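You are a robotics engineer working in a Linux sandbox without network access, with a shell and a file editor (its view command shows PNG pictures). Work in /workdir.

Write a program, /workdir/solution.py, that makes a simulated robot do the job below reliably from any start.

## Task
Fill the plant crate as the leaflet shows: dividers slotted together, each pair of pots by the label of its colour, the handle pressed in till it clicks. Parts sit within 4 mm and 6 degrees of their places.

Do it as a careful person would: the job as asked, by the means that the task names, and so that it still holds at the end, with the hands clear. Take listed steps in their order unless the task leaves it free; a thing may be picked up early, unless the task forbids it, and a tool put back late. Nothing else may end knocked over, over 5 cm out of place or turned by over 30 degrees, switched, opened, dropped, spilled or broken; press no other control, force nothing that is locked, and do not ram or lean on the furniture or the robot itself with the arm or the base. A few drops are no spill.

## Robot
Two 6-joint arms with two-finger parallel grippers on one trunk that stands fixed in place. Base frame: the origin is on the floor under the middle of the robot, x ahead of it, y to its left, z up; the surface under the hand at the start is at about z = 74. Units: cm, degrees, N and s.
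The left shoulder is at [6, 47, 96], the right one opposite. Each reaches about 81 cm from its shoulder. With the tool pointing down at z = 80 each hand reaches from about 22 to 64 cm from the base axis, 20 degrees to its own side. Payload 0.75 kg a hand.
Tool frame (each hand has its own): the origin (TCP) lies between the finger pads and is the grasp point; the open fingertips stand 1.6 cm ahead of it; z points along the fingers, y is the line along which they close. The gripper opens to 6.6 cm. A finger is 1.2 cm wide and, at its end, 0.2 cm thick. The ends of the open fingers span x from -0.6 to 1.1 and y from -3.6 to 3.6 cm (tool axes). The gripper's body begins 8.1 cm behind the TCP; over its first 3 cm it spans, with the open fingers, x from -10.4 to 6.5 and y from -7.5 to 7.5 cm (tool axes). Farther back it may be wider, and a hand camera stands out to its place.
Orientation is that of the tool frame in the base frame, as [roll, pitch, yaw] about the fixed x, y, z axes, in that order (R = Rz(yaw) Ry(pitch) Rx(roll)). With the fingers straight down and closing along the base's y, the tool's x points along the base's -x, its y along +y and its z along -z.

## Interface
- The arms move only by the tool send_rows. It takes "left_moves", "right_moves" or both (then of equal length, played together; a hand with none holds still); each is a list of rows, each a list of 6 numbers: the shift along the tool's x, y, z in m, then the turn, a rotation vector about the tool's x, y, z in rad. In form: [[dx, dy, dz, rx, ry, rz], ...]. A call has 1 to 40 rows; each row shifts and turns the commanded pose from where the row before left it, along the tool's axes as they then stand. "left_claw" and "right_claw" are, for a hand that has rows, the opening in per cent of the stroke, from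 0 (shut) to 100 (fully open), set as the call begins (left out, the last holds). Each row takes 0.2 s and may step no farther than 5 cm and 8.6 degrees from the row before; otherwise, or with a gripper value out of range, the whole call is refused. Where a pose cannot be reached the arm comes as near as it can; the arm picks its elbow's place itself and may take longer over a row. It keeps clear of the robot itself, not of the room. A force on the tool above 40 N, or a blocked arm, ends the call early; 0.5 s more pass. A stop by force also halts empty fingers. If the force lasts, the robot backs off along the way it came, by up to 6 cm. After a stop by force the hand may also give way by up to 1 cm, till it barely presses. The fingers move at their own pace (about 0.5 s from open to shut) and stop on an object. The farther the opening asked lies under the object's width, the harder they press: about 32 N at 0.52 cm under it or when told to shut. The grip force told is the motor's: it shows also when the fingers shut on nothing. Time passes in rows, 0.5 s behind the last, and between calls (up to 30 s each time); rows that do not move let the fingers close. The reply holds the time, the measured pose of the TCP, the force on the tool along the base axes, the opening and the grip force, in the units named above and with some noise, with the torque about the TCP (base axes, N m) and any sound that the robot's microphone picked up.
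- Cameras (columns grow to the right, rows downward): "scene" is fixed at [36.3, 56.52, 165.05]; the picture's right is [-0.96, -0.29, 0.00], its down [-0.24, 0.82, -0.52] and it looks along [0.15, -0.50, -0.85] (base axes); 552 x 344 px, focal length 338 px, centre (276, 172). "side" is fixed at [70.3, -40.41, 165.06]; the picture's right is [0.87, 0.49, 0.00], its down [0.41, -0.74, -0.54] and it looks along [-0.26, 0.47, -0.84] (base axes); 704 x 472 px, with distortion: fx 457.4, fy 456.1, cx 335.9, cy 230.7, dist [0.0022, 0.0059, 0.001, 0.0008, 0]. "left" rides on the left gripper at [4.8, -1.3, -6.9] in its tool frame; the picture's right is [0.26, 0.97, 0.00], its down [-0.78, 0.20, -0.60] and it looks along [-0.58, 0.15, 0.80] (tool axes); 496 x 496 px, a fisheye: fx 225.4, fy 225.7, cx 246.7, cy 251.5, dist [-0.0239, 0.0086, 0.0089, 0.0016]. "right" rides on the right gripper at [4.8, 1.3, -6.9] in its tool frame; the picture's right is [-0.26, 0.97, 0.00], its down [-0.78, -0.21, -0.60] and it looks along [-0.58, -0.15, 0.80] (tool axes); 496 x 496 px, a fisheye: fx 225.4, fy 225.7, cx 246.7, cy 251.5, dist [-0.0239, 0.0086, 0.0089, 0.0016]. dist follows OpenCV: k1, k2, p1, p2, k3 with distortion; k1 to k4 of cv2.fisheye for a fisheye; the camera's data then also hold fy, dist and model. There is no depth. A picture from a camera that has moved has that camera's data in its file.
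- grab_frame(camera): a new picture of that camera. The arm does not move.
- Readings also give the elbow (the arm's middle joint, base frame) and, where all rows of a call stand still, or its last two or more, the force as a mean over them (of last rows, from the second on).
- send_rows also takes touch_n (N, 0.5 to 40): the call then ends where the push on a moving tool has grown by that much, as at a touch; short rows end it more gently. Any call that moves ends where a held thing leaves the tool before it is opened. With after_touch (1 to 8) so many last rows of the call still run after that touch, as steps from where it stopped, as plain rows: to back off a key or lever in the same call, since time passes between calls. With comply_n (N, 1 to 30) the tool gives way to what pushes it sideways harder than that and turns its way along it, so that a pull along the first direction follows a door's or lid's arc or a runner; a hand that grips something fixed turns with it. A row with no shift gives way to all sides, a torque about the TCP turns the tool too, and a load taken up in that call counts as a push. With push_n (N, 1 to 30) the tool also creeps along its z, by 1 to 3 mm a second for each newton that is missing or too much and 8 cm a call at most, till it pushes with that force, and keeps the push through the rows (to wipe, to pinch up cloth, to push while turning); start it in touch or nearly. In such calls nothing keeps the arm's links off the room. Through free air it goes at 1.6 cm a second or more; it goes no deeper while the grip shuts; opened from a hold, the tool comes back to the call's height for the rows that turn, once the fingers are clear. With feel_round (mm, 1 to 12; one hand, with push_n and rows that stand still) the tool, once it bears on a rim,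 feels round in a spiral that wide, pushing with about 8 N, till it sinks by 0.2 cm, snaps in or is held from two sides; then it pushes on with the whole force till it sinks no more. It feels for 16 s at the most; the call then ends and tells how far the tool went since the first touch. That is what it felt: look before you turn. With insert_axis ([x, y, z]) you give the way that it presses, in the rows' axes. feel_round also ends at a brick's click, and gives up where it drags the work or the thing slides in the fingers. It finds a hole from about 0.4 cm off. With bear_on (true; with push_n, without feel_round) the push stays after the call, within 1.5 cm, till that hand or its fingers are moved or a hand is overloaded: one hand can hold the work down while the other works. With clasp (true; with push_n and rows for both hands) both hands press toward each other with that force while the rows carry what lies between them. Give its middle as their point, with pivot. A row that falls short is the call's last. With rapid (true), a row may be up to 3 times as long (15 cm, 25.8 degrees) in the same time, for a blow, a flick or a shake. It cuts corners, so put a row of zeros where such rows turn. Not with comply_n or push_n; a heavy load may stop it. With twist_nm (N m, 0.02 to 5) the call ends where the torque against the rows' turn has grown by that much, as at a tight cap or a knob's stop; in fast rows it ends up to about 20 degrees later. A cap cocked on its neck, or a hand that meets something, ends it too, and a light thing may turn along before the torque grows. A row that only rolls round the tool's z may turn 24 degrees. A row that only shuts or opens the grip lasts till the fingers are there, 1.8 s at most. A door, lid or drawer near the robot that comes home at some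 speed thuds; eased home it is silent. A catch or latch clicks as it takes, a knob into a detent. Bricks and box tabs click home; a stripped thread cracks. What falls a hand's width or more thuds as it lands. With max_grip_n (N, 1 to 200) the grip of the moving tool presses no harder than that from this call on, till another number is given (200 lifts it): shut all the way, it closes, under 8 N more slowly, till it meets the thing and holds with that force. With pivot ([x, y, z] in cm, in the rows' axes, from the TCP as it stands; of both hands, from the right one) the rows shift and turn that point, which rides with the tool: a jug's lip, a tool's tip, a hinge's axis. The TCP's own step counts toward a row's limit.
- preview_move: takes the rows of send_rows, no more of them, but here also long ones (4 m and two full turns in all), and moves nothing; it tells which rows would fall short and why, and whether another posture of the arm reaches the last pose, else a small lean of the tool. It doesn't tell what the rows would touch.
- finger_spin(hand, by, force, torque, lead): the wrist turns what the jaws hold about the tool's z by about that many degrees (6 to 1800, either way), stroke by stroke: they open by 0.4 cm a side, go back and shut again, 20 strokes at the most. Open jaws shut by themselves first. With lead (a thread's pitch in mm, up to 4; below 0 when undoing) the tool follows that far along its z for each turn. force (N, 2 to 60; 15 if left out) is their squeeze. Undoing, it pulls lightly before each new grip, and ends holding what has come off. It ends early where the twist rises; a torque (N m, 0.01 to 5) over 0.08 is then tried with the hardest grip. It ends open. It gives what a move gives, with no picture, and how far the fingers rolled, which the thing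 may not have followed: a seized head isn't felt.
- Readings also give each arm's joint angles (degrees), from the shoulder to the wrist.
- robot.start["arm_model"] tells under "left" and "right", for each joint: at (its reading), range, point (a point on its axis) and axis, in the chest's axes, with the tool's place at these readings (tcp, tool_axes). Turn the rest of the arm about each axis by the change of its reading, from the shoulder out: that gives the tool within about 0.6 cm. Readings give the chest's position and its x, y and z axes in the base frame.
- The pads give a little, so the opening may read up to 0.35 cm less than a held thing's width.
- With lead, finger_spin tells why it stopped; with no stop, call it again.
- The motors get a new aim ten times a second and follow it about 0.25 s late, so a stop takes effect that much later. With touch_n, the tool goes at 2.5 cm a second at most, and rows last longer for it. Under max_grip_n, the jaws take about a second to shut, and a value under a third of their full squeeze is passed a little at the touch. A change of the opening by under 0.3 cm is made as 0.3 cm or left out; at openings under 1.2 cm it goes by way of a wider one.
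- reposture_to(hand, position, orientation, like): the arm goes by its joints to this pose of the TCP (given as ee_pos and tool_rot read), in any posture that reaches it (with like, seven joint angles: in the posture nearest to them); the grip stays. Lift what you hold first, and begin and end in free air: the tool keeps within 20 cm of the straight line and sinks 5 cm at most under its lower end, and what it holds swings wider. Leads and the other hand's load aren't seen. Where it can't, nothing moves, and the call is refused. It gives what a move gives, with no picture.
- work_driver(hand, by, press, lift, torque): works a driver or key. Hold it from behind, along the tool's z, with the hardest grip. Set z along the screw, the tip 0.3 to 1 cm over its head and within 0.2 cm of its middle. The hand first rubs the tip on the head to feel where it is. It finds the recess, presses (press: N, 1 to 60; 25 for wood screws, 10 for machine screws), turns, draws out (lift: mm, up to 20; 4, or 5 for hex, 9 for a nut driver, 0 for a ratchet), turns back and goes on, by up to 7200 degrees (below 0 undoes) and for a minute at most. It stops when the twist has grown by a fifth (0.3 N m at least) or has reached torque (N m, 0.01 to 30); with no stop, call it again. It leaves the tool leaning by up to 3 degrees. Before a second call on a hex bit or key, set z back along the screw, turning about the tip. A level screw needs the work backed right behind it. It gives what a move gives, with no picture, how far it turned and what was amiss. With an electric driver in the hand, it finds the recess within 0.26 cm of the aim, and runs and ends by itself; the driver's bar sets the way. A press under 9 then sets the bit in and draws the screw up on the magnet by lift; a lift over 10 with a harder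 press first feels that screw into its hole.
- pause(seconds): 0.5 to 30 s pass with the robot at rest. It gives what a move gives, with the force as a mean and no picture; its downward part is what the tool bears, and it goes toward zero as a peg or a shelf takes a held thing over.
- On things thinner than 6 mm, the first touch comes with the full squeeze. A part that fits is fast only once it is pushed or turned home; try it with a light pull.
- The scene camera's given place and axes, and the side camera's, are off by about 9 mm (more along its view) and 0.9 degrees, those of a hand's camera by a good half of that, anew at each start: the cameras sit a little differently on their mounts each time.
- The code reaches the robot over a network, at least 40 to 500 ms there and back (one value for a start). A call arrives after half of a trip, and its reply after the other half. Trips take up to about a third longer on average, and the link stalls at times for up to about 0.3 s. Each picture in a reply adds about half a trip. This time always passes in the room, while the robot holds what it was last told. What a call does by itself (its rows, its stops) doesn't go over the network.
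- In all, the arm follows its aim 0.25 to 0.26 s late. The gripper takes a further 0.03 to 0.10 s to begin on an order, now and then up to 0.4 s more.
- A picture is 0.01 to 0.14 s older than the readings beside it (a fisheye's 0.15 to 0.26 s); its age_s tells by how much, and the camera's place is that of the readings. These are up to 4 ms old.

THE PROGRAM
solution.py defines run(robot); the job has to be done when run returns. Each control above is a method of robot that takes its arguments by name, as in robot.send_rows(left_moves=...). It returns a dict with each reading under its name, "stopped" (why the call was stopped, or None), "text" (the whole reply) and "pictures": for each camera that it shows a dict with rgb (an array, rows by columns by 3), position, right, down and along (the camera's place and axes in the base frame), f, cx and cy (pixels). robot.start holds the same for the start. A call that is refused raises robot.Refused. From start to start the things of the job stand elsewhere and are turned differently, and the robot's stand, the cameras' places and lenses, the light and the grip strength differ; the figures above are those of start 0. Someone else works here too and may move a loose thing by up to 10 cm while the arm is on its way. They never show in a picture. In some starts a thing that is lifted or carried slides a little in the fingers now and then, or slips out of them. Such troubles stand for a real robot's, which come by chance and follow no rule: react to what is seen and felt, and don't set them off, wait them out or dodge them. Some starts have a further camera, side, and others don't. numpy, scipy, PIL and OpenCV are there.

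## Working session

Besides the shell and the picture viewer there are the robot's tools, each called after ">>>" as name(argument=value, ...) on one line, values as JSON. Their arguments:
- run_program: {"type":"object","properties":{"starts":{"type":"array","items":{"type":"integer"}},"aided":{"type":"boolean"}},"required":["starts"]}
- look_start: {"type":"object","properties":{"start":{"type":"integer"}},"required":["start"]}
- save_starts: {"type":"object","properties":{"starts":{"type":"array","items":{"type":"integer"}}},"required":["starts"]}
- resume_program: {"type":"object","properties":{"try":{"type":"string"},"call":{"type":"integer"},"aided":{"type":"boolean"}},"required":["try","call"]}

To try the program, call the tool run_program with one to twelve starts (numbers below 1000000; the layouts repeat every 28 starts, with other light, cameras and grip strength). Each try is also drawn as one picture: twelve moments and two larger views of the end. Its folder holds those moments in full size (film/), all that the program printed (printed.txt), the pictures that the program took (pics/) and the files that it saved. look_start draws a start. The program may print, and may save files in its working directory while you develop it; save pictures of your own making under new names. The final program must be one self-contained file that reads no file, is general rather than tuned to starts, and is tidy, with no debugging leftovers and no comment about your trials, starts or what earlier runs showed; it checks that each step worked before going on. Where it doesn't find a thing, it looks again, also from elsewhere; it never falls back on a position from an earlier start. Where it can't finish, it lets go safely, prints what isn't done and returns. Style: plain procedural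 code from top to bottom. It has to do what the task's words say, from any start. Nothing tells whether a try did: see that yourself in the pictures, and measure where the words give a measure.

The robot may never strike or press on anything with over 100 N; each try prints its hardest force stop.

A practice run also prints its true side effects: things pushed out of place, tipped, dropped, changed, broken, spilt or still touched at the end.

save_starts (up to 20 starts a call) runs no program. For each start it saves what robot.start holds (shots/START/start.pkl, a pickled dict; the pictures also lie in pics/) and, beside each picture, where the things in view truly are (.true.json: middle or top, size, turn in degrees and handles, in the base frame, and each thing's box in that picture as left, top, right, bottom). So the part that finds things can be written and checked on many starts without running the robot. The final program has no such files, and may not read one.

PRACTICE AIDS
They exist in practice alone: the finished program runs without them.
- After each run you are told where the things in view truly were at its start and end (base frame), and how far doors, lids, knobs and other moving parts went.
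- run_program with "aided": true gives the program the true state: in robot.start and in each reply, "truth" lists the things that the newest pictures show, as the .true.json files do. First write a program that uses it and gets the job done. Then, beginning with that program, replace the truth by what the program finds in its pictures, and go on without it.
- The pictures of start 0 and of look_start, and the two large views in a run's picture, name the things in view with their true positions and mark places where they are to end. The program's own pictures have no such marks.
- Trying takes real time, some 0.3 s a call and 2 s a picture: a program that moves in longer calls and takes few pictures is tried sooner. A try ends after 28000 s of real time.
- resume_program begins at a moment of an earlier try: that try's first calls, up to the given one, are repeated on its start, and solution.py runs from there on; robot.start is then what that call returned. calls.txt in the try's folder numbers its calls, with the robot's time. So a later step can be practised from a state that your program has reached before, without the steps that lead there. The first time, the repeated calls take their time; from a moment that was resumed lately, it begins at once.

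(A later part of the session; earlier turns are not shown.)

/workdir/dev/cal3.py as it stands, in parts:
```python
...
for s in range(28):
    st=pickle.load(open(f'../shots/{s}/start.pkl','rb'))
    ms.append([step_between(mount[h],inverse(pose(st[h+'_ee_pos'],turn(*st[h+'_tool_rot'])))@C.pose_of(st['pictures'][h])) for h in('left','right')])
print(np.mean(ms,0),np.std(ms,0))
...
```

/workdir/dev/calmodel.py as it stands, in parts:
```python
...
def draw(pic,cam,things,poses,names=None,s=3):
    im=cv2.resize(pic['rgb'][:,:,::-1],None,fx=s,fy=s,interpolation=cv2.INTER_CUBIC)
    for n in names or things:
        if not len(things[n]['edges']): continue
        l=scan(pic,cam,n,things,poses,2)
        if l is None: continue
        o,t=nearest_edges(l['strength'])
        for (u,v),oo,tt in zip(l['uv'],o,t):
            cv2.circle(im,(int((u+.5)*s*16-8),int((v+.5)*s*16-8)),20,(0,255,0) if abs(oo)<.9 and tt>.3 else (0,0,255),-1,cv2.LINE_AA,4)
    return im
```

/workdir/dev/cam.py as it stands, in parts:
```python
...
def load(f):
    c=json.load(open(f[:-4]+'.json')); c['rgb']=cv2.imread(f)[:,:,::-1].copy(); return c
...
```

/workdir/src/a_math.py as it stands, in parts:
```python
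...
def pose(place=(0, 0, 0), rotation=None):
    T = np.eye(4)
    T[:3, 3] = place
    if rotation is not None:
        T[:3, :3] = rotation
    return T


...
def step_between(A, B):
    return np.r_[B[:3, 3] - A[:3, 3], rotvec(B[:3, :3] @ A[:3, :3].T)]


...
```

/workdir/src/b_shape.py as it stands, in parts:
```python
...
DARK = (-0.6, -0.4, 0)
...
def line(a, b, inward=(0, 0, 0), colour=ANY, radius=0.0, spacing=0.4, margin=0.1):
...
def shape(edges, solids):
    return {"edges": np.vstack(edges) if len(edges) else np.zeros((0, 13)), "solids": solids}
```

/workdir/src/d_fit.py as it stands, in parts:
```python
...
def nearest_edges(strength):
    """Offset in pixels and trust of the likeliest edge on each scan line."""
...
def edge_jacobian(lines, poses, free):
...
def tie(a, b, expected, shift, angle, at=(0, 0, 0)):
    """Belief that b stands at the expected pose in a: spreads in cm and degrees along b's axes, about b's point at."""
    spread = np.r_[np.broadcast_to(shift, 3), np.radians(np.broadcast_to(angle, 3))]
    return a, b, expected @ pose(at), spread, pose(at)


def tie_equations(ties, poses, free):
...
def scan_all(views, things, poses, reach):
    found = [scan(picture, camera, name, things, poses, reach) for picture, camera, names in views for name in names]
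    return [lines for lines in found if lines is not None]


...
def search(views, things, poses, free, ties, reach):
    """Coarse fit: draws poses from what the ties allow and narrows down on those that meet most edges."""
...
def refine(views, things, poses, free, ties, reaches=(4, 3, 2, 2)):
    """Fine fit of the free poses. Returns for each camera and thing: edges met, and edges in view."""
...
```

```bash
cd /workdir/dev; cat >> cam.py <<'E'
import glob,pickle
def shots(run):
    L=pickle.load(open(run+'/log.pkl','rb')); S=[e for e in L if e[0]=='shot']
    fs=[f for f in sorted(glob.glob(run+'/pics/*.png')) if '/000_' not in f]
    assert len(fs)==len(S),(len(fs),len(S))
    return [(load(f),e) for f,e in zip(fs,S)]
E
cat > cal4.py <<'E'
from calmodel import *
import cam as C, pickle
np.set_printoptions(precision=3,suppress=True,linewidth=200)
mount={h:pose((4.77,s*-1.28,-6.95),Rotation.from_matrix([[s*.256,-.775,-.5775],[.9665,s*.205,s*.153],[0,-.5975,.802]]).as_matrix()) for h,s in(('left',1),('right',-1))}
F=dict(xa=.6,xb=-.5,zt=1.6,xf=-1.3,t0=.1,t1=1.4,xo=1.6,ty=0.,yi=.25,xn=1.55,ax=0.05,az=-.4,wx=-.6,wn=1.)
def fing(F,gap):
    e=[];so=[];globals().update(F)
    for s in(1,-1):
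        y=s*(gap/2+ty); Y=lambda z:y+s*yi*(zt-z)/(zt+4)
        e.append(line((xa,y,zt),(xb,y,zt),(0,0,-1),DARK,spacing=.15,margin=.15))
        e.append(line((xb,y,zt),(xf,Y(-4),-4),(1,0,0),DARK,spacing=.3,margin=.2))
        e.append(line((xa,y+s*t0,zt),(xo,y+s*t1,-2),(0,-s,0),DARK,spacing=.25,margin=.2))
    return shape(e,[])
groups=[]
for r in('4','1','8'):
    S=C.shots('../runs/008_start'+r)
    for h in('left','right'): groups.append((h,[(p,e[4][h+'_finger_gap']) for p,e in S if e[1]==h][:3]))
groups.append(('left',[(C.load(f'../runs/007_start12/pics/{n}_left.png'),g) for n,g in(('013',6.59),('044',4.59),('046',6.59))]))
for s in range(28):
    st=pickle.load(open(f'../shots/{s}/start.pkl','rb'))
    for h in('left','right'): groups.append((h,[(st['pictures'][h],6.6)]))
cams=[mount[h] for h,_ in groups]
keys=['xa','xb','zt','xf','t0','t1','xo','ty','yi']
for it,reach in enumerate((8,6,5,4,3,3,3,2,2,2,2)):
    H=np.eye(len(keys))*.3;g=np.zeros(len(keys));tot=np.zeros(2);each=[]
    for i,(h,ps) in enumerate(groups):
        things={f'f{j}':fing(F,gp) for j,(p,gp) in enumerate(ps)}; poses={n:np.eye(4) for n in things}; poses['cam']=cams[i]
        V=[(p,'cam',[f'f{j}']) for j,(p,gp) in enumerate(ps)]; ties=[tie('f0','cam',mount[h],.35,.35)]
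        if it in(0,2,5): poses['cam']=mount[h]; search(V,things,poses,['cam'],ties,40); search(V,things,poses,['cam'],ties,12)
        r=refine(V,things,poses,['cam'],ties,(3,2)); cams[i]=poses['cam']; t=np.sum(list(r.values()),0); tot+=t; each.append(t[0]/t[1])
        if it>2 and each[-1]<.6: continue
        A,b=tie_equations(ties,poses,['cam']); A=np.pad(A,(0,len(keys))); b=np.pad(b,(0,len(keys)))
        for l in scan_all(V,things,poses,reach):
            o,t=nearest_edges(l['strength']); gp=ps[int(l['name'][1:])][1]
            Jp=np.array([(l['rate']*((fing({**F,k:F[k]+1e-5},gp)['edges']-things[l['name']]['edges'])/1e-5)[l['index'],:3]).sum(1) for k in keys]).T
            J=np.c_[edge_jacobian(l,poses,['cam']),Jp]; w=t/(1+(o/(reach/3))**2)**2; A+=J.T@(w[:,None]*J); b+=J.T@(w*o)
        Ai=np.linalg.inv(A[:6,:6]); H+=A[6:,6:]-A[6:,:6]@Ai@A[:6,6:]; g+=b[6:]-A[6:,:6]@Ai@b[:6]
    for k,v in zip(keys,np.linalg.solve(H,g)): F[k]+=v
    print(it,tot,{k:round(float(F[k]),3) for k in keys})
D=np.array([step_between(mount[h],c) for (h,_),c in zip(groups,cams)]); D[:,3:]=np.degrees(D[:,3:])
print(np.round(each,2)); print(D[7::2].mean(0),D[8::2].mean(0),D.std(0),D[:7],D[[15,16,9,10,23,24,31]],sep='\n')
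ims=[]
for i,j in((0,0),(0,2),(3,0),(3,2)):
    p,gp=groups[i][1][j]; ims.append(draw(p,'cam',{'f':fing(F,gp)},{'f':np.eye(4),'cam':cams[i]},s=2)[330:760,180:820])
cv2.imwrite('m1.png',np.vstack([np.hstack(ims[:2]),np.hstack(ims[2:])]))
E
python3 cal4.py
```

```text
0 [3326. 6468.] {'xa': 0.782, 'xb': -0.27, 'zt': 1.726, 'xf': -1.78, 't0': 0.131, 't1': 1.651, 'xo': 1.592, 'ty': 0.004, 'yi': 0.406}
1 [5271. 6622.] {'xa': 0.786, 'xb': -0.213, 'zt': 1.694, 'xf': -2.136, 't0': 0.177, 't1': 1.739, 'xo': 1.544, 'ty': -0.004, 'yi': 0.524}
2 [6048. 6622.] {'xa': 0.792, 'xb': -0.193, 'zt': 1.655, 'xf': -2.199, 't0': 0.199, 't1': 1.754, 'xo': 1.537, 'ty': -0.008, 'yi': 0.552}
3 [6124. 6622.] {'xa': 0.774, 'xb': -0.209, 'zt': 1.666, 'xf': -2.231, 't0': 0.202, 't1': 1.761, 'xo': 1.522, 'ty': -0.007, 'yi': 0.557}
4 [6116. 6622.] {'xa': 0.774, 'xb': -0.208, 'zt': 1.665, 'xf': -2.232, 't0': 0.203, 't1': 1.759, 'xo': 1.522, 'ty': -0.007, 'yi': 0.557}
5 [6036. 6622.] {'xa': 0.751, 'xb': -0.23, 'zt': 1.696, 'xf': -2.268, 't0': 0.204, 't1': 1.776, 'xo': 1.505, 'ty': -0.008, 'yi': 0.562}
6 [6045. 6622.] {'xa': 0.751, 'xb': -0.23, 'zt': 1.697, 'xf': -2.269, 't0': 0.205, 't1': 1.78, 'xo': 1.504, 'ty': -0.008, 'yi': 0.562}
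7 [6082. 6622.] {'xa': 0.774, 'xb': -0.207, 'zt': 1.664, 'xf': -2.231, 't0': 0.203, 't1': 1.761, 'xo': 1.521, 'ty': -0.008, 'yi': 0.558}
8 [6120. 6622.] {'xa': 0.774, 'xb': -0.208, 'zt': 1.664, 'xf': -2.23, 't0': 0.203, 't1': 1.756, 'xo': 1.523, 'ty': -0.008, 'yi': 0.557}
9 [6115. 6622.] {'xa': 0.775, 'xb': -0.207, 'zt': 1.664, 'xf': -2.23, 't0': 0.202, 't1': 1.756, 'xo': 1.523, 'ty': -0.008, 'yi': 0.557}
10 [6116. 6622.] {'xa': 0.775, 'xb': -0.207, 'zt': 1.664, 'xf': -2.23, 't0': 0.202, 't1': 1.756, 'xo': 1.523, 'ty': -0.008, 'yi': 0.557}
[0.79 0.97 0.93 0.98 0.95 0.93 0.93 1.   0.97 0.97 1.   0.93 0.99 0.92 0.95 0.47 0.97 0.95 0.87 0.84 0.93 0.99 0.94 0.88 1.   0.73 0.93 0.87 0.97 0.99 0.93 0.98 1.   0.84 1.   0.91 0.92 0.92 0.98
 0.79 0.95 0.9  0.97 1.   0.97 0.94 0.99 0.87 0.93 0.85 0.98 0.91 0.95 0.9  0.93 0.95 1.   0.93 0.99 0.86 0.93 0.8  0.93]
[-0.046  0.03   0.001 -0.05  -0.006 -0.007]
[ 0.019 -0.031 -0.023 -0.006 -0.007 -0.005]
[0.455 0.289 0.508 0.184 0.108 0.222]
[[-1.382  0.787  1.903 -0.75   0.064  0.336]
 [ 0.049 -0.158  0.223  0.103  0.12   0.023]
 [ 0.61   0.027 -0.279  0.124  0.143  0.162]
 [ 0.291 -0.501  0.164 -0.023  0.106  0.089]
 [ 0.361 -0.04  -0.779 -0.049 -0.187  0.026]
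 [-0.279 -0.119  0.266  0.052 -0.017 -0.133]
 [ 0.046 -0.245 -0.157 -0.305  0.128  0.08 ]]
[[-1.055  0.355  0.681  0.14   0.069 -0.427]
 [ 0.067 -0.158  0.211  0.103  0.028  0.02 ]
 [ 0.617  0.013 -0.259  0.04   0.096  0.142]
 [ 0.29  -0.502  0.173  0.002  0.095  0.086]
 [ 0.355 -0.037 -0.774 -0.07  -0.138  0.031]
 [-0.276 -0.123  0.261  0.048 -0.001 -0.156]
 [ 0.063 -0.23  -0.172 -0.213  0.077  0.13 ]]
```

View /workdir/dev/m1.png

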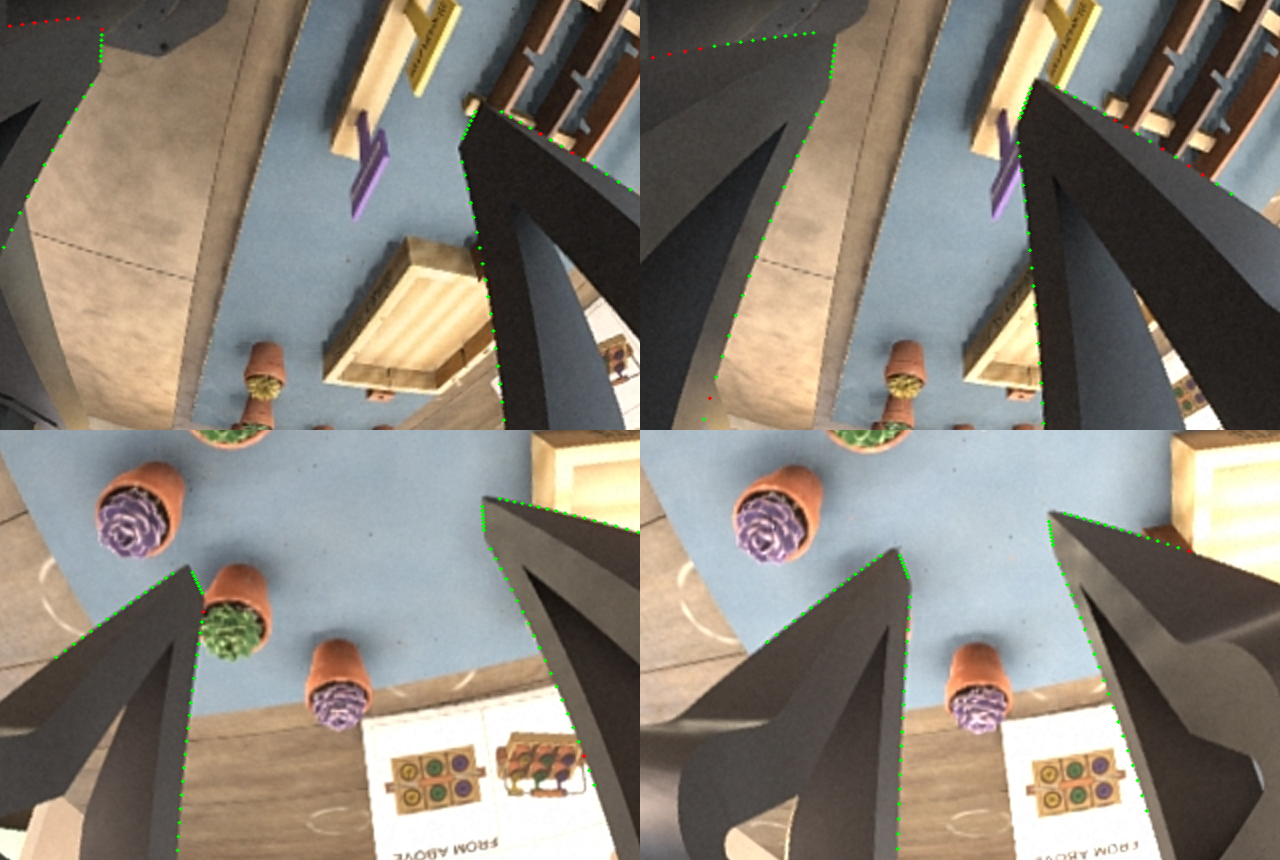

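```bash
cd /workdir; ls; ls src dev runs; wc -l src/* dev/*.py
```

```text
dev
pics
runs
shots
solution.py
src
start0
dev:
an1.py
cal1.pkl
cal1.py
cal2.pkl
cal2.py
cal3.py
cal4.py
calmodel.py
cam.py
exp_base.py
kin.py
m1.png
m2.png
m3.png
mont.py
o_004_002.png
o_004_005.png
o_004_007.png
o_004_011.png
o_004_013.png
o_004_017.png
o_004_019.png
o_004_024.png
o_004_026.png
o_004_029.png
o_004_031.png
o_004_035.png
o_004_037.png
o_004_039.png
o_004_043.png
o_004_045.png
o_004_049.png
o_007_005.png
o_007_007.png
o_007_010.png
o_007_013.png
o_007_015.png
o_007_018.png
o_007_020.png
o_007_023.png
o_007_025.png
o_007_027.png
o_007_030.png
o_007_032.png
o_007_035.png
o_007_039.png
o_007_041.png
o_007_044.png
o_007_046.png
o_007_050.png
o_007_052.png
o_007_055.png
o_007_057.png
o_007_059.png
o_007_063.png
o_007_066.png
o_007_068.png
o_007_072.png
o_007_075.png
o_007_079.png
o_007_081.png
o_007_084.png
o_007_086.png
o_007_089.png
o_007_091.png
tab.py

runs:
002_start1
004_start12
005_start12
006_start12
007_start12
008_start1
008_start4
008_start8

src:
a_math.py
b_shape.py
d_fit.py
   55 src/a_math.py
   68 src/b_shape.py
  185 src/d_fit.py
   15 dev/an1.py
   29 dev/cal1.py
   41 dev/cal2.py
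   18 dev/cal3.py
   45 dev/cal4.py
   57 dev/calmodel.py
   45 dev/cam.py
   26 dev/exp_base.py
   26 dev/kin.py
   14 dev/mont.py
    9 dev/tab.py
  633 total
```

```bash
cd /workdir; cat src/a_math.py src/b_shape.py src/d_fit.py
```

```text
import numpy as np
import cv2
from scipy.spatial import ConvexHull
from scipy.spatial.transform import Rotation
from scipy.ndimage import gaussian_filter1d

# ---------------------------------------------------------------- poses (4 x 4, cm)


def turn(x=0.0, y=0.0, z=0.0):
    """Rotation by degrees about the fixed x, y and z axes."""
    return Rotation.from_euler("xyz", [x, y, z], degrees=True).as_matrix()


def pose(place=(0, 0, 0), rotation=None):
    T = np.eye(4)
    T[:3, 3] = place
    if rotation is not None:
        T[:3, :3] = rotation
    return T


def inverse(T):
    return pose(-T[:3, :3].T @ T[:3, 3], T[:3, :3].T)


def carry(T, points):
    return np.asarray(points, float) @ T[:3, :3].T + T[:3, 3]


def rotvec(R):
    return Rotation.from_matrix(R).as_rotvec()


def nudge(T, step):
    """T shifted by step[:3] and turned about its own origin by step[3:], in the outer axes."""
    return pose(T[:3, 3] + step[:3], Rotation.from_rotvec(step[3:]).as_matrix() @ T[:3, :3])


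def step_between(A, B):
    return np.r_[B[:3, 3] - A[:3, 3], rotvec(B[:3, :3] @ A[:3, :3].T)]


def heading(T):
    return np.degrees(np.arctan2(T[1, 0], T[0, 0]))


def unit(v):
    v = np.asarray(v, float)
    return v / (np.linalg.norm(v, axis=-1, keepdims=True) + 1e-12)


def skew(v):
    return np.array([[0, -v[2], v[1]], [v[2], 0, -v[0]], [-v[1], v[0], 0]])


# ---------------------------------------------------------------- shapes
# A shape has edges, which are looked for in pictures, and convex solids, which hide edges.
# An edge sample is a row: point, tangent, way into the face, colour weights, radius.
# The weighted colour rises on the way in; zero weights take any change of colour.
# With a radius the sample is the outline of a round bar about that point.

ANY = (0, 0, 0)
BRIGHT = (0.6, 0.4, 0)
DARK = (-0.6, -0.4, 0)
WARM = (0.9, 0.2, -0.9)
BLUE = (-1.2, 0, 1.2)
RED = (1.2, -1.2, 0)


def line(a, b, inward=(0, 0, 0), colour=ANY, radius=0.0, spacing=0.4, margin=0.1):
    a, b = np.array(a, float), np.array(b, float)
    length = np.linalg.norm(b - a)
    count = max(1, int(round(length / spacing)))
    free = max(0.0, 1 - 2 * margin / length)
    share = 0.5 + free * ((np.arange(count) + 0.5) / count - 0.5)
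    rows = np.tile(np.r_[a, unit(b - a), inward, colour, 0.0], (count, 1))
    rows[:, :3] += share[:, None] * (b - a)
    rows[:, 12] = np.interp(share, [0, 1], np.broadcast_to(radius, 2))
    return rows


def outline(corners, normal, colour, closed=True, **options):
    """Border of a flat face whose corners run anticlockwise about its normal."""
    corners = np.array(corners, float)
    pairs = list(zip(corners, np.roll(corners, -1, axis=0)))
    return np.vstack([line(a, b, np.cross(normal, b - a), colour, **options)
                      for a, b in pairs[:None if closed else -1]])


def rectangle(x0, x1, y0, y1, z, colour, **options):
    return outline([(x0, y0, z), (x1, y0, z), (x1, y1, z), (x0, y1, z)], (0, 0, 1), colour, **options)


def circle(x, y, z, radius, colour, count=16):
    angle = np.arange(count) * 2 * np.pi / count
    out = np.c_[np.cos(angle), np.sin(angle), 0 * angle]
    return np.c_[out * radius + (x, y, z), np.cross((0, 0, 1), out), -out,
                 np.tile(colour, (count, 1)), np.zeros(count)]


def bar(a, b, radius, colour, **options):
    radius = np.array(radius, float)
    return np.vstack([line(a, b, colour=colour, radius=side * radius, **options) for side in (1, -1)])


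def uprights(x0, x1, y0, y1, z0, z1, **options):
    return np.vstack([line((x, y, z0), (x, y, z1), **options) for x in (x0, x1) for y in (y0, y1)])


def hull(points):
    """A convex solid: its planes and its corners."""
    points = np.array(points, float)
    return np.unique(ConvexHull(points).equations.round(6), axis=0), points


def box(x0, x1, y0, y1, z0, z1):
    return hull([(x, y, z) for x in (x0, x1) for y in (y0, y1) for z in (z0, z1)])


def shape(edges, solids):
    return {"edges": np.vstack(edges) if len(edges) else np.zeros((0, 13)), "solids": solids}


# ---------------------------------------------------------------- fitting shapes to pictures


def project(picture, points):
    """Pixels of points given in the camera's axes."""
    x, y, z = np.moveaxis(points, -1, 0)
    if picture.get("model") == "fisheye":
        radius = np.hypot(x, y) + 1e-9
        angle = np.arctan2(radius, z)
        scale = angle * np.polyval(list(picture["dist"][::-1]) + [1], angle ** 2) / radius
    else:
        scale = 1 / np.maximum(z, 1e-3)
    return np.stack([picture["f"] * x * scale + picture["cx"],
                     picture.get("fy", picture["f"]) * y * scale + picture["cy"]], -1)


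def in_view(picture, points):
    uv = project(picture, points)
    height, width = picture["rgb"].shape[:2]
    inside = (uv > 4).all(-1) & (uv[..., 0] < width - 5) & (uv[..., 1] < height - 5) & (points[..., 2] > 0)
    if picture.get("model") == "fisheye":
        inside &= np.hypot(uv[..., 0] - width / 2, uv[..., 1] - height / 2) < width / 2 - 8
    return inside


def colours_at(picture, uv):
    if "smooth" not in picture:
        picture["smooth"] = cv2.GaussianBlur(picture["rgb"].astype(np.float32), (0, 0), 0.7)
    uv = uv.astype(np.float32)
    return cv2.remap(picture["smooth"], uv[..., 0], uv[..., 1], cv2.INTER_CUBIC, borderMode=cv2.BORDER_REPLICATE)


def hidden(eye, points, things, poses, skin=0.04):
    """Which points lie behind a solid, as seen from the eye."""
    behind = np.zeros(len(points), bool)
    for name, thing in things.items():
        back = inverse(poses[name])
        start = carry(back, eye)
        rays = carry(back, points) - start
        for planes, _ in thing["solids"]:
            gap = -(planes[:, :3] @ start + planes[:, 3] + skin)
            if (gap > 0).all():
                continue
            slope = rays @ planes[:, :3].T
            at = gap / np.where(np.abs(slope) < 1e-9, 1e-9, slope)
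            enter = np.where(slope < 0, at, 0).max(1)
            leave = np.where(slope >= 0, at, 1).min(1)
            behind |= (enter < np.minimum(leave, 1)) & (leave > 0)
    return behind


def scan(picture, camera, name, things, poses, reach):
    """Edge strength across each visible edge sample of a thing, up to reach pixels to both sides."""
    edges, T, eye = things[name]["edges"], poses[name], poses[camera][:3, 3]
    back = inverse(poses[camera])
    points = carry(T, edges[:, :3])
    tangent, inward = edges[:, 3:6] @ T[:3, :3].T, edges[:, 6:9] @ T[:3, :3].T
    swell = unit(np.cross(tangent, points - eye)) * edges[:, 12:]
    points, inward = points + swell, inward - swell
    keep = in_view(picture, carry(back, points))
    keep &= np.linalg.norm(np.cross(tangent, unit(points - eye)), axis=1) > 0.2
    keep[keep] = ~hidden(eye, points[keep], things, poses)
    if not keep.any():
        return None
    points, tangent, inward, weights = points[keep], tangent[keep], inward[keep], edges[keep, 9:12]
    uv = project(picture, carry(back, points))
    rate = np.stack([project(picture, carry(back, points + d)) - uv for d in np.eye(3) * 1e-3], -1) * 1e3
    along = unit(np.einsum("nij,nj->ni", rate, tangent))
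    across = np.c_[-along[:, 1], along[:, 0]]
    rate = np.einsum("ni,nij->nj", across, rate)
    side = np.where((rate * inward).sum(1) < 0, -1, 1)[:, None]
    across, rate = across * side, rate * side
    offsets = np.arange(-2 * reach - 2, 2 * reach + 3) / 2
    lanes = uv[:, None] + offsets[:, None] * across[:, None]
    colour = sum(colours_at(picture, lanes + k * along[:, None]) for k in (-0.8, 0, 0.8)) / 3
    change = colour[:, 2:] - colour[:, :-2]
    strength = np.where(weights.any(1)[:, None], np.einsum("nkc,nc->nk", change, weights),
                        np.linalg.norm(change, axis=2) * 0.6)
    level = (colour.mean((1, 2))[:, None] + 40) / 170
    return {"camera": camera, "name": name, "points": points, "rate": rate, "uv": uv, "across": across,
            "index": np.flatnonzero(keep), "strength": np.maximum(strength, 0) / level}


def nearest_edges(strength):
    """Offset in pixels and trust of the likeliest edge on each scan line."""
    middle = strength.shape[1] // 2
    inner = strength[:, 1:-1]
    peak = (inner >= strength[:, :-2]) & (inner > strength[:, 2:]) & (inner > 3)
    far = (np.arange(1, strength.shape[1] - 1) - middle) / middle
    merit = peak * inner / (inner + 15) * np.exp(-1.5 * far ** 2)
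    best = merit.argmax(1) + 1
    before, top, after = (strength[np.arange(len(best)), best + k] for k in (-1, 0, 1))
    shift = 0.5 * (before - after) / np.minimum(before - 2 * top + after, -1e-6)
    return (best + np.clip(shift, -1, 1) - middle) / 2, (merit.max(1) > 0) * top / (top + 10)


def edge_jacobian(lines, poses, free):
    J = np.zeros((len(lines["points"]), 6 * len(free)))
    for name, sign in ((lines["name"], 1), (lines["camera"], -1)):
        if name in free:
            k = 6 * free.index(name)
            J[:, k:k + 6] += sign * np.c_[lines["rate"], np.cross(lines["points"] - poses[name][:3, 3], lines["rate"])]
    return J


def tie(a, b, expected, shift, angle, at=(0, 0, 0)):
    """Belief that b stands at the expected pose in a: spreads in cm and degrees along b's axes, about b's point at."""
    spread = np.r_[np.broadcast_to(shift, 3), np.radians(np.broadcast_to(angle, 3))]
    return a, b, expected @ pose(at), spread, pose(at)


def tie_equations(ties, poses, free):
    H, g = np.eye(6 * len(free)) * 1e-6, np.zeros(6 * len(free))
    for a, b, expected, spread, at in ties:
        A, B = poses[a] @ expected, poses[b] @ at
        to_own = np.kron(np.eye(2), A[:3, :3].T) / spread[:, None]
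        J = np.zeros((6, 6 * len(free)))
        for name, sign in ((b, 1), (a, -1)):
            if name in free:
                k = 6 * free.index(name)
                lever = np.eye(6)
                lever[:3, 3:] = -skew(B[:3, 3] - poses[name][:3, 3])
                J[:, k:k + 6] += sign * to_own @ lever
        H += J.T @ J
        g -= J.T @ (to_own @ step_between(A, B))
    return H, g


def scan_all(views, things, poses, reach):
    found = [scan(picture, camera, name, things, poses, reach) for picture, camera, names in views for name in names]
    return [lines for lines in found if lines is not None]


def apply_step(poses, free, step):
    for k, name in enumerate(free):
        poses[name] = nudge(poses[name], step[6 * k:6 * k + 6])


def search(views, things, poses, free, ties, reach):
    """Coarse fit: draws poses from what the ties allow and narrows down on those that meet most edges."""
    found = scan_all(views, things, poses, reach)
    if not found:
        return
    J = np.vstack([edge_jacobian(lines, poses, free) for lines in found])
    strength = np.vstack([lines["strength"] for lines in found])
    random = np.random.default_rng(0)
    pick = random.permutation(len(J))[:400]
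    J, strength = J[pick], strength[pick] / (strength[pick] + 12)
    H, g = tie_equations(ties, poses, free)
    expected = np.linalg.solve(H, g)
    mean, cov = expected, np.linalg.inv(H)
    rows, last = np.arange(len(J)), strength.shape[1] - 1
    for blur in np.geomspace(max(1.0, reach / 6), 0.7, 7):
        merit = gaussian_filter1d(strength, 2 * blur, axis=1, mode="constant")
        merit[:, [0, -1]] = 0
        steps = random.multivariate_normal(mean, cov, 1500, check_valid="ignore")
        column = np.clip(np.rint(2 * steps @ J.T).astype(int) + last // 2, 0, last)
        score = merit[rows, column].mean(1)
        doubt = np.einsum("ni,ij,nj->n", steps - expected, H, steps - expected)
        best = steps[np.argsort(0.002 * doubt * score.max() - score)[:40]]
        mean, cov = best.mean(0), 1.5 * np.cov(best.T) + 0.02 * cov
    apply_step(poses, free, best[:10].mean(0))


def refine(views, things, poses, free, ties, reaches=(4, 3, 2, 2)):
    """Fine fit of the free poses. Returns for each camera and thing: edges met, and edges in view."""
    tally = {}
    for reach in reaches:
        found = scan_all(views, things, poses, reach)
        if not found:
            break
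        J = np.vstack([edge_jacobian(lines, poses, free) for lines in found])
        offset, trust = np.hstack([nearest_edges(lines["strength"]) for lines in found])
        H, g = tie_equations(ties, poses, free)
        step = np.zeros(len(g))
        for width in np.geomspace(reach / 2, 0.2 * reach + 0.1, 5):
            weight = trust / (1 + ((offset - J @ step) / width) ** 2) ** 2
            step = np.linalg.solve(H + J.T @ (weight[:, None] * J), g + J.T @ (weight * offset))
        apply_step(poses, free, step)
        met = (np.abs(offset - J @ step) < 0.9) & (trust > 0.3)
        for lines, part in zip(found, np.split(met, np.cumsum([len(lines["uv"]) for lines in found]))):
            tally[lines["camera"], lines["name"]] = (int(part.sum()), len(part))
    return tally
```

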